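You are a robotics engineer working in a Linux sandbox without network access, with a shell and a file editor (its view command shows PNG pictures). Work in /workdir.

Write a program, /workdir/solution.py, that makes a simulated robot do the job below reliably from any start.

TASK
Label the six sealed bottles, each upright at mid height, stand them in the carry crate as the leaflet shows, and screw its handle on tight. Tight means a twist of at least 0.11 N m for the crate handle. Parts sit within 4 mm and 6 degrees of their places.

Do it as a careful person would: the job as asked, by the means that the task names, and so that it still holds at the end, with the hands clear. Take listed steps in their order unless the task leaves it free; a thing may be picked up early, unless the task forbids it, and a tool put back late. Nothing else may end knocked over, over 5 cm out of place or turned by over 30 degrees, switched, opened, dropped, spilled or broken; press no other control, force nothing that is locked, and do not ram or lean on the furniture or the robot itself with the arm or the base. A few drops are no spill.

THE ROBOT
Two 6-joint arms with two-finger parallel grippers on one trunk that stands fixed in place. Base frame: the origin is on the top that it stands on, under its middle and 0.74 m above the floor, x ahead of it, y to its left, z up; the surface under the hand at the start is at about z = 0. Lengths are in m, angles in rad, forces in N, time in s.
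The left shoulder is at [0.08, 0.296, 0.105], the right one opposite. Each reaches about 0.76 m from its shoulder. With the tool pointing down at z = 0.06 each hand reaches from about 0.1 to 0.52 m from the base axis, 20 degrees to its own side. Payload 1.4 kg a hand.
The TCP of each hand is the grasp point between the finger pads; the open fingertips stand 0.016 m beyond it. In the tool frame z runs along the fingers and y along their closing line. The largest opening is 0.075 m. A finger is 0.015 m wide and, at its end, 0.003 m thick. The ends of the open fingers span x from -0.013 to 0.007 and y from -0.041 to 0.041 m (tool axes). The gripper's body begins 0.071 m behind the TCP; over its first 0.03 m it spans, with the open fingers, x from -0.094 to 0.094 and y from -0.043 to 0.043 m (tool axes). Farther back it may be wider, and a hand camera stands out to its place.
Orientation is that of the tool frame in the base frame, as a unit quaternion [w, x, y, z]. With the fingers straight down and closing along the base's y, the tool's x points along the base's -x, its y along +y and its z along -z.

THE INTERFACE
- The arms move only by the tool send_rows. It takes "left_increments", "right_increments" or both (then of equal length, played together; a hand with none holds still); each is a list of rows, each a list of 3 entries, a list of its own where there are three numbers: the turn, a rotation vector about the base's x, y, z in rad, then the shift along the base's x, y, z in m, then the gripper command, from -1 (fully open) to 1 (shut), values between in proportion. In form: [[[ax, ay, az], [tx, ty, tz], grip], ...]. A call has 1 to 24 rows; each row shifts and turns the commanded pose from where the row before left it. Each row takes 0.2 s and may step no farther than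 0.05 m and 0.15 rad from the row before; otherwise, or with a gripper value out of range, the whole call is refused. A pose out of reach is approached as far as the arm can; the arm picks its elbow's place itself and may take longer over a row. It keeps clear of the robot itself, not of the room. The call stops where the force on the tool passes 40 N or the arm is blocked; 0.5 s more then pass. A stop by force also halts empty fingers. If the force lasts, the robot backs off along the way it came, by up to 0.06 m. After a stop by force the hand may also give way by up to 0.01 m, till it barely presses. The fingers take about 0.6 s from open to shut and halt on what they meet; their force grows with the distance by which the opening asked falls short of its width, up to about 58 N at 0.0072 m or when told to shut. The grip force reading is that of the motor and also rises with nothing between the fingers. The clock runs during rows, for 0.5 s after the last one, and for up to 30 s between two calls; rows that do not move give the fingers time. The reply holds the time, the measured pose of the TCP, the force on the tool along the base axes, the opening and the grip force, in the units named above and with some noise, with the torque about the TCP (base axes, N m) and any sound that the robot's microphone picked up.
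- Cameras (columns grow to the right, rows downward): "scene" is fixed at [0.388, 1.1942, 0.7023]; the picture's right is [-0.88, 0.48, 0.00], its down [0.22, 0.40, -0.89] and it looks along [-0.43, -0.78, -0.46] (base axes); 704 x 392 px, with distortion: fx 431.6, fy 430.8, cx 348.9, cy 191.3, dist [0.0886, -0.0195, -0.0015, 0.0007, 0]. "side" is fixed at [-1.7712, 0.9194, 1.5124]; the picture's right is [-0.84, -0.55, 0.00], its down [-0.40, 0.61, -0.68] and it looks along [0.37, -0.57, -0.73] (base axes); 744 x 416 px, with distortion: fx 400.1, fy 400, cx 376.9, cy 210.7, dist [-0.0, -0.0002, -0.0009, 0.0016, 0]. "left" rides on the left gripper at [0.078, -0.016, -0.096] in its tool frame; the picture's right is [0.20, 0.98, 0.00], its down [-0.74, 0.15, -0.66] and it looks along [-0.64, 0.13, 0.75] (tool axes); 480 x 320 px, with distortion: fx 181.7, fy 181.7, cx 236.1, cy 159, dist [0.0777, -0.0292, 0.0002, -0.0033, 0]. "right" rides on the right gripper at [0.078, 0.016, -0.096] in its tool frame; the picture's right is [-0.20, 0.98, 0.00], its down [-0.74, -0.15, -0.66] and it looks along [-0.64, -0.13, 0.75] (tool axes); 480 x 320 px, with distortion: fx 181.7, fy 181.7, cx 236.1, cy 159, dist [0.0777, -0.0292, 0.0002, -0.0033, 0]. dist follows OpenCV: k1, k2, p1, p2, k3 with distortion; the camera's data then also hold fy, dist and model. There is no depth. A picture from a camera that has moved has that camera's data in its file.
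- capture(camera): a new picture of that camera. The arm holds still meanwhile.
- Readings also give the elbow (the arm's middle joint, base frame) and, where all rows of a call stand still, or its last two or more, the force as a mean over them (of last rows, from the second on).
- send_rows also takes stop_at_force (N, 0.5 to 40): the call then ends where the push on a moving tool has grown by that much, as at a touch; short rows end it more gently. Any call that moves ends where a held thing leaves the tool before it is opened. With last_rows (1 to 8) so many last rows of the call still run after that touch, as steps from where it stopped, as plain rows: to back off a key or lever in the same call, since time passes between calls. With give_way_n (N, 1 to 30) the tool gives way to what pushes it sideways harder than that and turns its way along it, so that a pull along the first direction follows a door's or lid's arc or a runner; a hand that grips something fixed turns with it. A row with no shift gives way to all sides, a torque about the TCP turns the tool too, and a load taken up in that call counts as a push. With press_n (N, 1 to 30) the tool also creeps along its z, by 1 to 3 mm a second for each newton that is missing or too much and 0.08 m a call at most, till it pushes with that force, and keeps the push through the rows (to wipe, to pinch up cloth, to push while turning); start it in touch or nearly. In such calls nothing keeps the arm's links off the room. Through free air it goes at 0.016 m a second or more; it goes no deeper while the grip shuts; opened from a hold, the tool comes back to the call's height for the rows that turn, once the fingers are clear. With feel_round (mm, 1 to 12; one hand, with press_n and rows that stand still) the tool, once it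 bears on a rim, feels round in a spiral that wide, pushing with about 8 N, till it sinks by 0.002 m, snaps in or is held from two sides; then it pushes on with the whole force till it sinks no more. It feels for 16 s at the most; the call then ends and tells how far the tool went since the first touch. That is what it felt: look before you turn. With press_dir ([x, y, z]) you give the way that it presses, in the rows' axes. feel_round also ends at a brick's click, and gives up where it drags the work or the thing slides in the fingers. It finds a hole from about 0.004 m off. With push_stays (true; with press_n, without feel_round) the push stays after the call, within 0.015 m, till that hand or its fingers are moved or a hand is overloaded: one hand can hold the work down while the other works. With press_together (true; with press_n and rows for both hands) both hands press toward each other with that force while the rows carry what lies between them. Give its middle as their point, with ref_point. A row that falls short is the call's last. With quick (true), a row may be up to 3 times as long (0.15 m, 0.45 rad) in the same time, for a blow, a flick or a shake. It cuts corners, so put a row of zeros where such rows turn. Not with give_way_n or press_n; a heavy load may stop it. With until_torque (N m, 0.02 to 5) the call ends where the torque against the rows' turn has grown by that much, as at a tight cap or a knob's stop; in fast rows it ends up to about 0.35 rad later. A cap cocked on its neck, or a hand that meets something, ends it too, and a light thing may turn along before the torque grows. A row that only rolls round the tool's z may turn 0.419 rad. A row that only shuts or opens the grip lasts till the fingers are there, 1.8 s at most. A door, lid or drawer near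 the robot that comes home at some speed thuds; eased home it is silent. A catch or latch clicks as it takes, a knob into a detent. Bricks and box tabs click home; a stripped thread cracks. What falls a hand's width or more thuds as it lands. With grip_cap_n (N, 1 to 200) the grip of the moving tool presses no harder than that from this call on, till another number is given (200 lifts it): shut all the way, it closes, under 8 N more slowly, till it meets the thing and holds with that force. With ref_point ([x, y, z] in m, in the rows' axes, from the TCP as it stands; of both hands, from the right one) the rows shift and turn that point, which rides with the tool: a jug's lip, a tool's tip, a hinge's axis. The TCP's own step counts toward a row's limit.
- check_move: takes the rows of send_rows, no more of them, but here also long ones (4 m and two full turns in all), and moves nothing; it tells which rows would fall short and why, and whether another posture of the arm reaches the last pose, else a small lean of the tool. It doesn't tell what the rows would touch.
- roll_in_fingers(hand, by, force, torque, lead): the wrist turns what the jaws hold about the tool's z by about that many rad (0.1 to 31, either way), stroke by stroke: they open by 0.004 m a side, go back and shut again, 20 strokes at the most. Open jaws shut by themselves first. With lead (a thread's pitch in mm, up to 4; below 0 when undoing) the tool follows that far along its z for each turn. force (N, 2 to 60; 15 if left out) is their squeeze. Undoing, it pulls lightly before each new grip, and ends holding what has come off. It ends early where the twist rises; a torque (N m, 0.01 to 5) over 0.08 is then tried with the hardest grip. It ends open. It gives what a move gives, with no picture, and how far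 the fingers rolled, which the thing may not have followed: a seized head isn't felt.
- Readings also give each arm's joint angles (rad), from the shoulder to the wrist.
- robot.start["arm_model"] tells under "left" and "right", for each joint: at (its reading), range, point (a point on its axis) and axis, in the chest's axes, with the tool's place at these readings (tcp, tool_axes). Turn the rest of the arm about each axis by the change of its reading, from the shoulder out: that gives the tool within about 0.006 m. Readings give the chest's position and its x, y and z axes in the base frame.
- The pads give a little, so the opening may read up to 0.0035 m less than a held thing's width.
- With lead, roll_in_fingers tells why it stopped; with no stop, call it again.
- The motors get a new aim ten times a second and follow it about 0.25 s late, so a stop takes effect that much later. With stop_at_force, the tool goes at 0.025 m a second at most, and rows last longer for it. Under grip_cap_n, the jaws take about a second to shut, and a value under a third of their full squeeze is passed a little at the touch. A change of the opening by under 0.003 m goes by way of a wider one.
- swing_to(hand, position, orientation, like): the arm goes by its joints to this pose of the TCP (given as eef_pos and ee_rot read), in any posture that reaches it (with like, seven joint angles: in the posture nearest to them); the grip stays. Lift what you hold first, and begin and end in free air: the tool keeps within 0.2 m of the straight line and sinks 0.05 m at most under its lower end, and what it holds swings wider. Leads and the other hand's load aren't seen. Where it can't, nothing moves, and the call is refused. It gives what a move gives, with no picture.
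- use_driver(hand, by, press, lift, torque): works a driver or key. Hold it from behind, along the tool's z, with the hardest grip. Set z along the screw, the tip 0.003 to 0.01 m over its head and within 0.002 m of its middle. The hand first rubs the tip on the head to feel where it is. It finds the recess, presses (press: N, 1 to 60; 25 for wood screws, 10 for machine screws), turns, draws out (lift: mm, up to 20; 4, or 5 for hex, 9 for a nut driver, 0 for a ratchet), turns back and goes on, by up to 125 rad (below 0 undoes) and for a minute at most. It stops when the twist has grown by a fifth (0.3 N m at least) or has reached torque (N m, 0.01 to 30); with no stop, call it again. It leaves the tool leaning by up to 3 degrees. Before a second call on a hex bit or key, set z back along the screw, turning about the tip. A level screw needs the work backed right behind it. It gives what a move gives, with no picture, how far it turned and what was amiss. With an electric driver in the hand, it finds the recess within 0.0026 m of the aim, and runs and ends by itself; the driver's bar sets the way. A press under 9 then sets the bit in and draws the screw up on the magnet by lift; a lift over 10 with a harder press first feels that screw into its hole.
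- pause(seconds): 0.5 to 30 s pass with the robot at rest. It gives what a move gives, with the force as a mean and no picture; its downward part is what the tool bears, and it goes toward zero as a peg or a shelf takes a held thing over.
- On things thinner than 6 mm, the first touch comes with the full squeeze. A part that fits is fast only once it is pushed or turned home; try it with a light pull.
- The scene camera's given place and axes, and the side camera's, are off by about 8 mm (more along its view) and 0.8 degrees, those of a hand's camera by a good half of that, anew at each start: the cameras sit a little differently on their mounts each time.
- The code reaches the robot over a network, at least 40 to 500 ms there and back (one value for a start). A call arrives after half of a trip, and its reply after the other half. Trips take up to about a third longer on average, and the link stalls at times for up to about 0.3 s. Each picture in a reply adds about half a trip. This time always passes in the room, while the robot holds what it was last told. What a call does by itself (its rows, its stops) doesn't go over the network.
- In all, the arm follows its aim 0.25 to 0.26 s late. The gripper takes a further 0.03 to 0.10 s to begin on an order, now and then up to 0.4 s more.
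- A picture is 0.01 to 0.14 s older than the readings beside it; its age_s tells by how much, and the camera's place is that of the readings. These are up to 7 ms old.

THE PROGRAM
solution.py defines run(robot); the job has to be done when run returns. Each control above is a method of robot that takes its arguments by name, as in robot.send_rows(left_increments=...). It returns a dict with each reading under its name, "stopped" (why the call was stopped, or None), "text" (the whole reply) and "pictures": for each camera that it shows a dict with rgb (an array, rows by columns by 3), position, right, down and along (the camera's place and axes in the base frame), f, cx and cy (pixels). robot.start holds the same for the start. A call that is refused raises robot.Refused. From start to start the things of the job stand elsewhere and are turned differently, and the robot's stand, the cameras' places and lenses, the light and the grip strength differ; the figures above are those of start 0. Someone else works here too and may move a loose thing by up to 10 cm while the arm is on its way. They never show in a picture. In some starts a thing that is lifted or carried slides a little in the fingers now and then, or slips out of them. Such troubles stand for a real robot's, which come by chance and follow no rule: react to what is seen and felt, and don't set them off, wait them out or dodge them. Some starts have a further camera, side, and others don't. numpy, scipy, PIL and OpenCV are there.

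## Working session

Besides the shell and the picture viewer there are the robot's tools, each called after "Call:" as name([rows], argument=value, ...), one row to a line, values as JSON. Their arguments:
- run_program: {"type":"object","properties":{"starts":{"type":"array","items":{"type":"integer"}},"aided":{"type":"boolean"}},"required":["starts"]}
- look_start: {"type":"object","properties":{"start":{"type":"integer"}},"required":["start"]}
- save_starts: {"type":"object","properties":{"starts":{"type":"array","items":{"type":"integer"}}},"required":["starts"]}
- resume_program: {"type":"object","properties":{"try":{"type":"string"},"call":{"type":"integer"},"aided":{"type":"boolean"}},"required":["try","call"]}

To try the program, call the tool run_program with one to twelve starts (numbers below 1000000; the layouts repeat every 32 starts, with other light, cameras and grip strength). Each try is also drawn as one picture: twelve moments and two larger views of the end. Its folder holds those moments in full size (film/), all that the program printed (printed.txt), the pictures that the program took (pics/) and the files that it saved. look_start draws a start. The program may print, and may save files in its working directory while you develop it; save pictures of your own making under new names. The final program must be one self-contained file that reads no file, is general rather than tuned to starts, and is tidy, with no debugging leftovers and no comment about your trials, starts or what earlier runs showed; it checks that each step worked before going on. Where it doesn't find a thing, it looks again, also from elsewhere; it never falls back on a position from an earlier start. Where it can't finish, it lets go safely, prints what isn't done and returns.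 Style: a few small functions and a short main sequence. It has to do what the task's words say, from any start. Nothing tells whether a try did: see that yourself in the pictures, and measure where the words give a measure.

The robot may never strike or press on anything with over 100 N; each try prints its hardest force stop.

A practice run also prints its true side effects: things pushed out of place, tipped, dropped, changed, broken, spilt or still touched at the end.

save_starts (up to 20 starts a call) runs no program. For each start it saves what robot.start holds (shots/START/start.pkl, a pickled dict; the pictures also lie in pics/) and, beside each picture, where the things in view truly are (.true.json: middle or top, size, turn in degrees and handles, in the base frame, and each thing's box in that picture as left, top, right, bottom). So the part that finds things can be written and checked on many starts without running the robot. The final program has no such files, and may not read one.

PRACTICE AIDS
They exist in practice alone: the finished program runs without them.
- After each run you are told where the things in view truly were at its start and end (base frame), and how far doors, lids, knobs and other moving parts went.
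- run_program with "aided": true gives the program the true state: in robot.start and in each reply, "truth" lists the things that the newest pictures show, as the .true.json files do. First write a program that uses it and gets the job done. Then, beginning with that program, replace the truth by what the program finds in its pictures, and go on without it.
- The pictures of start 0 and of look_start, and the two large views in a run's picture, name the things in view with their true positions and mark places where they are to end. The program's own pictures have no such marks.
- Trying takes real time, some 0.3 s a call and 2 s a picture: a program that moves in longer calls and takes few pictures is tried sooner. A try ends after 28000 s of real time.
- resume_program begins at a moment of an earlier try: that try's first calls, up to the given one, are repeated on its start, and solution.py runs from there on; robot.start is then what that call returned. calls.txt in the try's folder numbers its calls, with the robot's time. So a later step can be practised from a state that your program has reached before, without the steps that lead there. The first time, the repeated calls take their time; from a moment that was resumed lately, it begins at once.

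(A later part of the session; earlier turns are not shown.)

Call:
run_program(starts=[80029,80030,80031,80032])

```text
start 80029: the program ran to its end; ended at 1570 s after 696 calls; force stops 0; side effects: none; picture: runs/055_start80029/film.png
truly, at the start (base frame, m): carry crate middle [0.396, 0.209, 0.031], turned -85.0 degrees; sealed bottle middle [0.173, 0.322, 0.079], turned 127.0 degrees; sticky label middle [0.162, 0.073, 0.042], turned 180.0 degrees; sealed bottle middle [0.314, 0.364, 0.079], turned 158.0 degrees; sticky label middle [0.162, 0.018, 0.042], turned 180.0 degrees; sealed bottle middle [0.424, 0.405, 0.079], turned 16.0 degrees; sticky label middle [0.162, -0.037, 0.042], turned 180.0 degrees; sealed bottle middle [0.186, 0.426, 0.079], turned 5.0 degrees; sticky label middle [0.228, 0.073, 0.042], turned 180.0 degrees; sealed bottle middle [0.279, 0.491, 0.079], turned -132.0 degrees; sticky label middle [0.228, 0.018, 0.042], turned 180.0 degrees; sealed bottle middle [0.437, 0.483, 0.079], turned 13.0 degrees; sticky label middle [0.228, -0.037, 0.042], turned 180.0 degrees; crate handle middle [0.378, 0.012, 0.088], turned -76.0 degrees; filling funnel middle [0.436, -0.303, 0.041], turned -90.0 degrees; filling funnel middle [0.348, -0.303, 0.041], turned -90.0 degrees
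truly, at the end (base frame, m): carry crate middle [0.398, 0.21, 0.031], turned -86.0 degrees; sealed bottle middle [0.361, 0.262, 0.083], turned 122.0 degrees; sticky label middle [0.451, 0.27, 0.079], turned 92.0 degrees; sealed bottle middle [0.365, 0.207, 0.083], turned 158.0 degrees; sticky label middle [0.455, 0.213, 0.078], turned 94.0 degrees; sealed bottle middle [0.369, 0.152, 0.083], turned 17.0 degrees; sticky label middle [0.459, 0.158, 0.078], turned 97.0 degrees; sealed bottle middle [0.429, 0.268, 0.083], turned 136.0 degrees; sticky label middle [0.339, 0.26, 0.079], turned -84.0 degrees; sealed bottle middle [0.433, 0.212, 0.083], turned 12.0 degrees; sticky label middle [0.343, 0.205, 0.078], turned -84.0 degrees; sealed bottle middle [0.438, 0.156, 0.083], turned 174.0 degrees; sticky label middle [0.348, 0.15, 0.08], turned -83.0 degrees; crate handle middle [0.398, 0.21, 0.126], turned -15.0 degrees; filling funnel middle [0.26, -0.303, 0.041], turned -90.0 degrees; spacer middle [0.223, -0.375, 0.025], turned -90.0 degrees
done

start 80030: the program ran to its end; ended at 2470 s after 1129 calls; force stops 1, the hardest at 46 N; side effects: bottle cradle was pushed out of place; picture: runs/055_start80030/film.png
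truly, at the start (base frame, m): carry crate middle [0.323, 0.256, 0.031], turned -91.0 degrees; sealed bottle middle [0.189, 0.381, 0.079], turned 64.0 degrees; sticky label middle [0.211, 0.045, 0.042], turned -175.0 degrees; sealed bottle middle [0.298, 0.401, 0.079], turned -34.0 degrees; sticky label middle [0.216, -0.01, 0.042], turned -175.0 degrees; sealed bottle middle [0.39, 0.429, 0.079], turned 1.0 degrees; sticky label middle [0.22, -0.064, 0.042], turned -175.0 degrees; sealed bottle middle [0.128, 0.531, 0.025], turned -25.0 degrees; sticky label middle [0.276, 0.051, 0.042], turned -175.0 degrees; sealed bottle middle [0.32, 0.517, 0.079], turned 115.0 degrees; sticky label middle [0.281, -0.004, 0.042], turned -175.0 degrees; sealed bottle middle [0.211, 0.525, 0.079], turned 117.0 degrees; sticky label middle [0.286, -0.058, 0.042], turned -175.0 degrees; crate handle middle [0.48, 0.052, 0.088], turned -112.0 degrees; filling funnel middle [0.386, -0.253, 0.041], turned -90.0 degrees; filling funnel middle [0.298, -0.253, 0.041], turned -90.0 degrees
truly, at the end (base frame, m): carry crate middle [0.328, 0.256, 0.031], turned -89.0 degrees; sealed bottle middle [0.057, 0.514, 0.079], turned 100.0 degrees; sticky label middle [0.056, 0.492, 0.072], turned 0.0 degrees; sealed bottle middle [0.226, 0.436, 0.079], turned -22.0 degrees; sticky label middle [0.232, 0.1, 0.046], turned -89.0 degrees; sealed bottle middle [0.39, 0.429, 0.079], turned 1.0 degrees; sticky label middle [0.241, -0.07, 0.03], turned -72.0 degrees; sealed bottle middle [0.217, 0.53, 0.079], turned 164.0 degrees; sticky label middle [0.207, 0.425, 0.075], turned -57.0 degrees; sealed bottle middle [0.32, 0.517, 0.079], turned 115.0 degrees; sticky label middle [0.227, 0.275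, 0.024], turned 10.0 degrees; sealed bottle middle [0.236, 0.101, 0.025], turned 91.0 degrees; sticky label middle [0.199, 0.541, 0.072], turned -120.0 degrees; crate handle middle [0.48, 0.052, 0.088], turned -112.0 degrees; stand base middle [0.268, -0.465, 0.111], turned -90.0 degrees; spacer middle [0.173, -0.325, 0.025], turned -90.0 degrees
setback: stopped in row 7 (left hand): the held thing left the tool; the commanded pose is now the measured one
setback: no free way
setback: no free way
setback: no free way
setback: no free way
setback: no free way
setback: no free way
setback: no free way
setback: no free way
setback: no free way
setback: no free way
setback: no free way
setback: no free way
setback: the label is not on the bottle
setback: stopped in row 4 (left hand): the held thing left the tool; the commanded pose is now the measured one
setback: stopped in row 3 (left hand): the force on the tool passed its limit at 46 N (the readings are from after the stop); the commanded pose is now the measured one
setback: no label can be got at
setback: no label can be got at
setback: no label can be got at
setback: no label can be got at
setback: no label can be got at
setback: no label can be got at
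setback: no label can be got at
setback: no label can be got at
setback: no label can be got at
setback: no label can be got at
setback: no label can be got at
setback: no label can be got at
setback: no label can be got at
not done: 2 bottles to label, 6 bottles to crate, 1 handle to screw tight

start 80031: the program ran to its end; ended at 1712 s after 786 calls; force stops 0; side effects: none; picture: runs/055_start80031/film.png
truly, at the start (base frame, m): carry crate middle [0.312, 0.175, 0.031], turned 0.0 degrees; sealed bottle middle [0.111, 0.415, 0.079], turned -2.0 degrees; sticky label middle [0.124, 0.006, 0.042], turned -153.0 degrees; sealed bottle middle [0.23, 0.352, 0.025], turned 2.0 degrees; sticky label middle [0.149, -0.042, 0.042], turned -153.0 degrees; sealed bottle middle [0.336, 0.487, 0.025], turned -22.0 degrees; sticky label middle [0.175, -0.091, 0.042], turned -153.0 degrees; sealed bottle middle [0.065, 0.491, 0.079], turned 143.0 degrees; sticky label middle [0.183, 0.037, 0.042], turned -153.0 degrees; sealed bottle middle [0.279, 0.513, 0.079], turned 21.0 degrees; sticky label middle [0.208, -0.012, 0.042], turned -153.0 degrees; sealed bottle middle [0.408, 0.454, 0.079], turned -154.0 degrees; sticky label middle [0.233, -0.061, 0.042], turned -153.0 degrees; crate handle middle [0.329, -0.03, 0.088], turned -91.0 degrees; filling funnel middle [0.336, -0.303, 0.041], turned -90.0 degrees; funnel lid middle [0.336, -0.213, 0.013], turned -90.0 degrees
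truly, at the end (base frame, m): carry crate middle [0.312, 0.174, 0.031], turned 0.0 degrees; sealed bottle middle [0.369, 0.207, 0.083], turned -168.0 degrees; sticky label middle [0.37, 0.229, 0.082], turned -180.0 degrees; sealed bottle middle [0.258, 0.208, 0.083], turned -52.0 degrees; sticky label middle [0.314, 0.229, 0.078], turned -180.0 degrees; sealed bottle middle [0.314, 0.208, 0.083], turned -161.0 degrees; sticky label middle [0.368, 0.116, 0.082], turned -1.0 degrees; sealed bottle middle [0.257, 0.139, 0.083], turned 151.0 degrees; sticky label middle [0.259, 0.229, 0.081], turned 180.0 degrees; sealed bottle middle [0.313, 0.138, 0.083], turned 71.0 degrees; sticky label middle [0.257, 0.117, 0.078], turned 1.0 degrees; sealed bottle middle [0.369, 0.138, 0.083], turned -79.0 degrees; sticky label middle [0.313, 0.117, 0.082], turned 1.0 degrees; crate handle middle [0.312, 0.174, 0.126], turned -29.0 degrees; filling funnel middle [0.248, -0.303, 0.041], turned -90.0 degrees; filling funnel middle [0.16, -0.303, 0.041], turned -90.0 degrees
setback: a thing is not where it was
done

start 80032: the program ran to its end; ended at 3480 s after 1916 calls; force stops 0; side effects: none; picture: runs/055_start80032/film.png
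truly, at the start (base frame, m): carry crate middle [0.377, 0.058, 0.031], turned -92.0 degrees; sealed bottle middle [0.188, 0.19, 0.079], turned -57.0 degrees; sticky label middle [0.18, -0.088, 0.042], turned -173.0 degrees; sealed bottle middle [0.275, 0.202, 0.079], turned 50.0 degrees; sticky label middle [0.186, -0.143, 0.042], turned -173.0 degrees; sealed bottle middle [0.456, 0.264, 0.079], turned 102.0 degrees; sticky label middle [0.193, -0.198, 0.042], turned -173.0 degrees; sealed bottle middle [0.009, 0.148, 0.079], turned 95.0 degrees; sticky label middle [0.245, -0.081, 0.042], turned -173.0 degrees; sealed bottle middle [0.284, 0.363, 0.079], turned 7.0 degrees; sticky label middle [0.252, -0.135, 0.042], turned -173.0 degrees; sealed bottle middle [0.46, 0.366, 0.079], turned 98.0 degrees; sticky label middle [0.258, -0.19, 0.042], turned -173.0 degrees; crate handle middle [0.394, -0.15, 0.088], turned -59.0 degrees; funnel lid middle [0.386, -0.363, 0.013], turned -90.0 degrees; funnel lid middle [0.298, -0.363, 0.013], turned -90.0 degrees
truly, at the end (base frame, m): carry crate middle [0.367, 0.052, 0.031], turned -91.0 degrees; sealed bottle middle [0.331, 0.051, 0.083], turned 18.0 degrees; sticky label middle [0.423, -0.005, 0.081], turned 92.0 degrees; sealed bottle middle [0.332, -0.005, 0.083], turned 83.0 degrees; sticky label middle [0.311, -0.003, 0.08], turned -95.0 degrees; sealed bottle middle [0.332, 0.11, 0.083], turned 117.0 degrees; sealed bottle middle [0.401, -0.006, 0.083], turned 28.0 degrees; sticky label middle [0.311, 0.042, 0.082], turned -65.0 degrees; sealed bottle middle [0.404, 0.105, 0.083], turned 171.0 degrees; sticky label middle [0.425, 0.105, 0.084], turned 89.0 degrees; sealed bottle middle [0.402, 0.05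, 0.083], turned -86.0 degrees; sticky label middle [0.311, 0.11, 0.084], turned -91.0 degrees; crate handle middle [0.405, -0.177, 0.017], turned -56.0 degrees; filling funnel middle [0.21, -0.453, 0.041], turned -90.0 degrees; filling funnel middle [0.298, -0.453, 0.041], turned -90.0 degrees; filling funnel middle [0.386, -0.453, 0.041], turned -90.0 degrees
setback: a thing is not where it was
setback: the grip missed
setback: the handle does not go onto its stud
setback: a thing is not where it was
setback: a thing is not where it was
setback: a thing is not where it was
setback: a thing is not where it was
setback: a thing is not where it was
setback: a thing is not where it was
setback: a thing is not where it was
setback: a thing is not where it was
setback: a thing is not where it was
setback: a thing is not where it was
setback: a thing is not where it was
setback: a thing is not where it was
setback: a thing is not where it was
setback: a thing is not where it was
setback: a thing is not where it was
setback: a thing is not where it was
setback: a thing is not where it was
setback: a thing is not where it was
not done: 1 handle to screw tight
```

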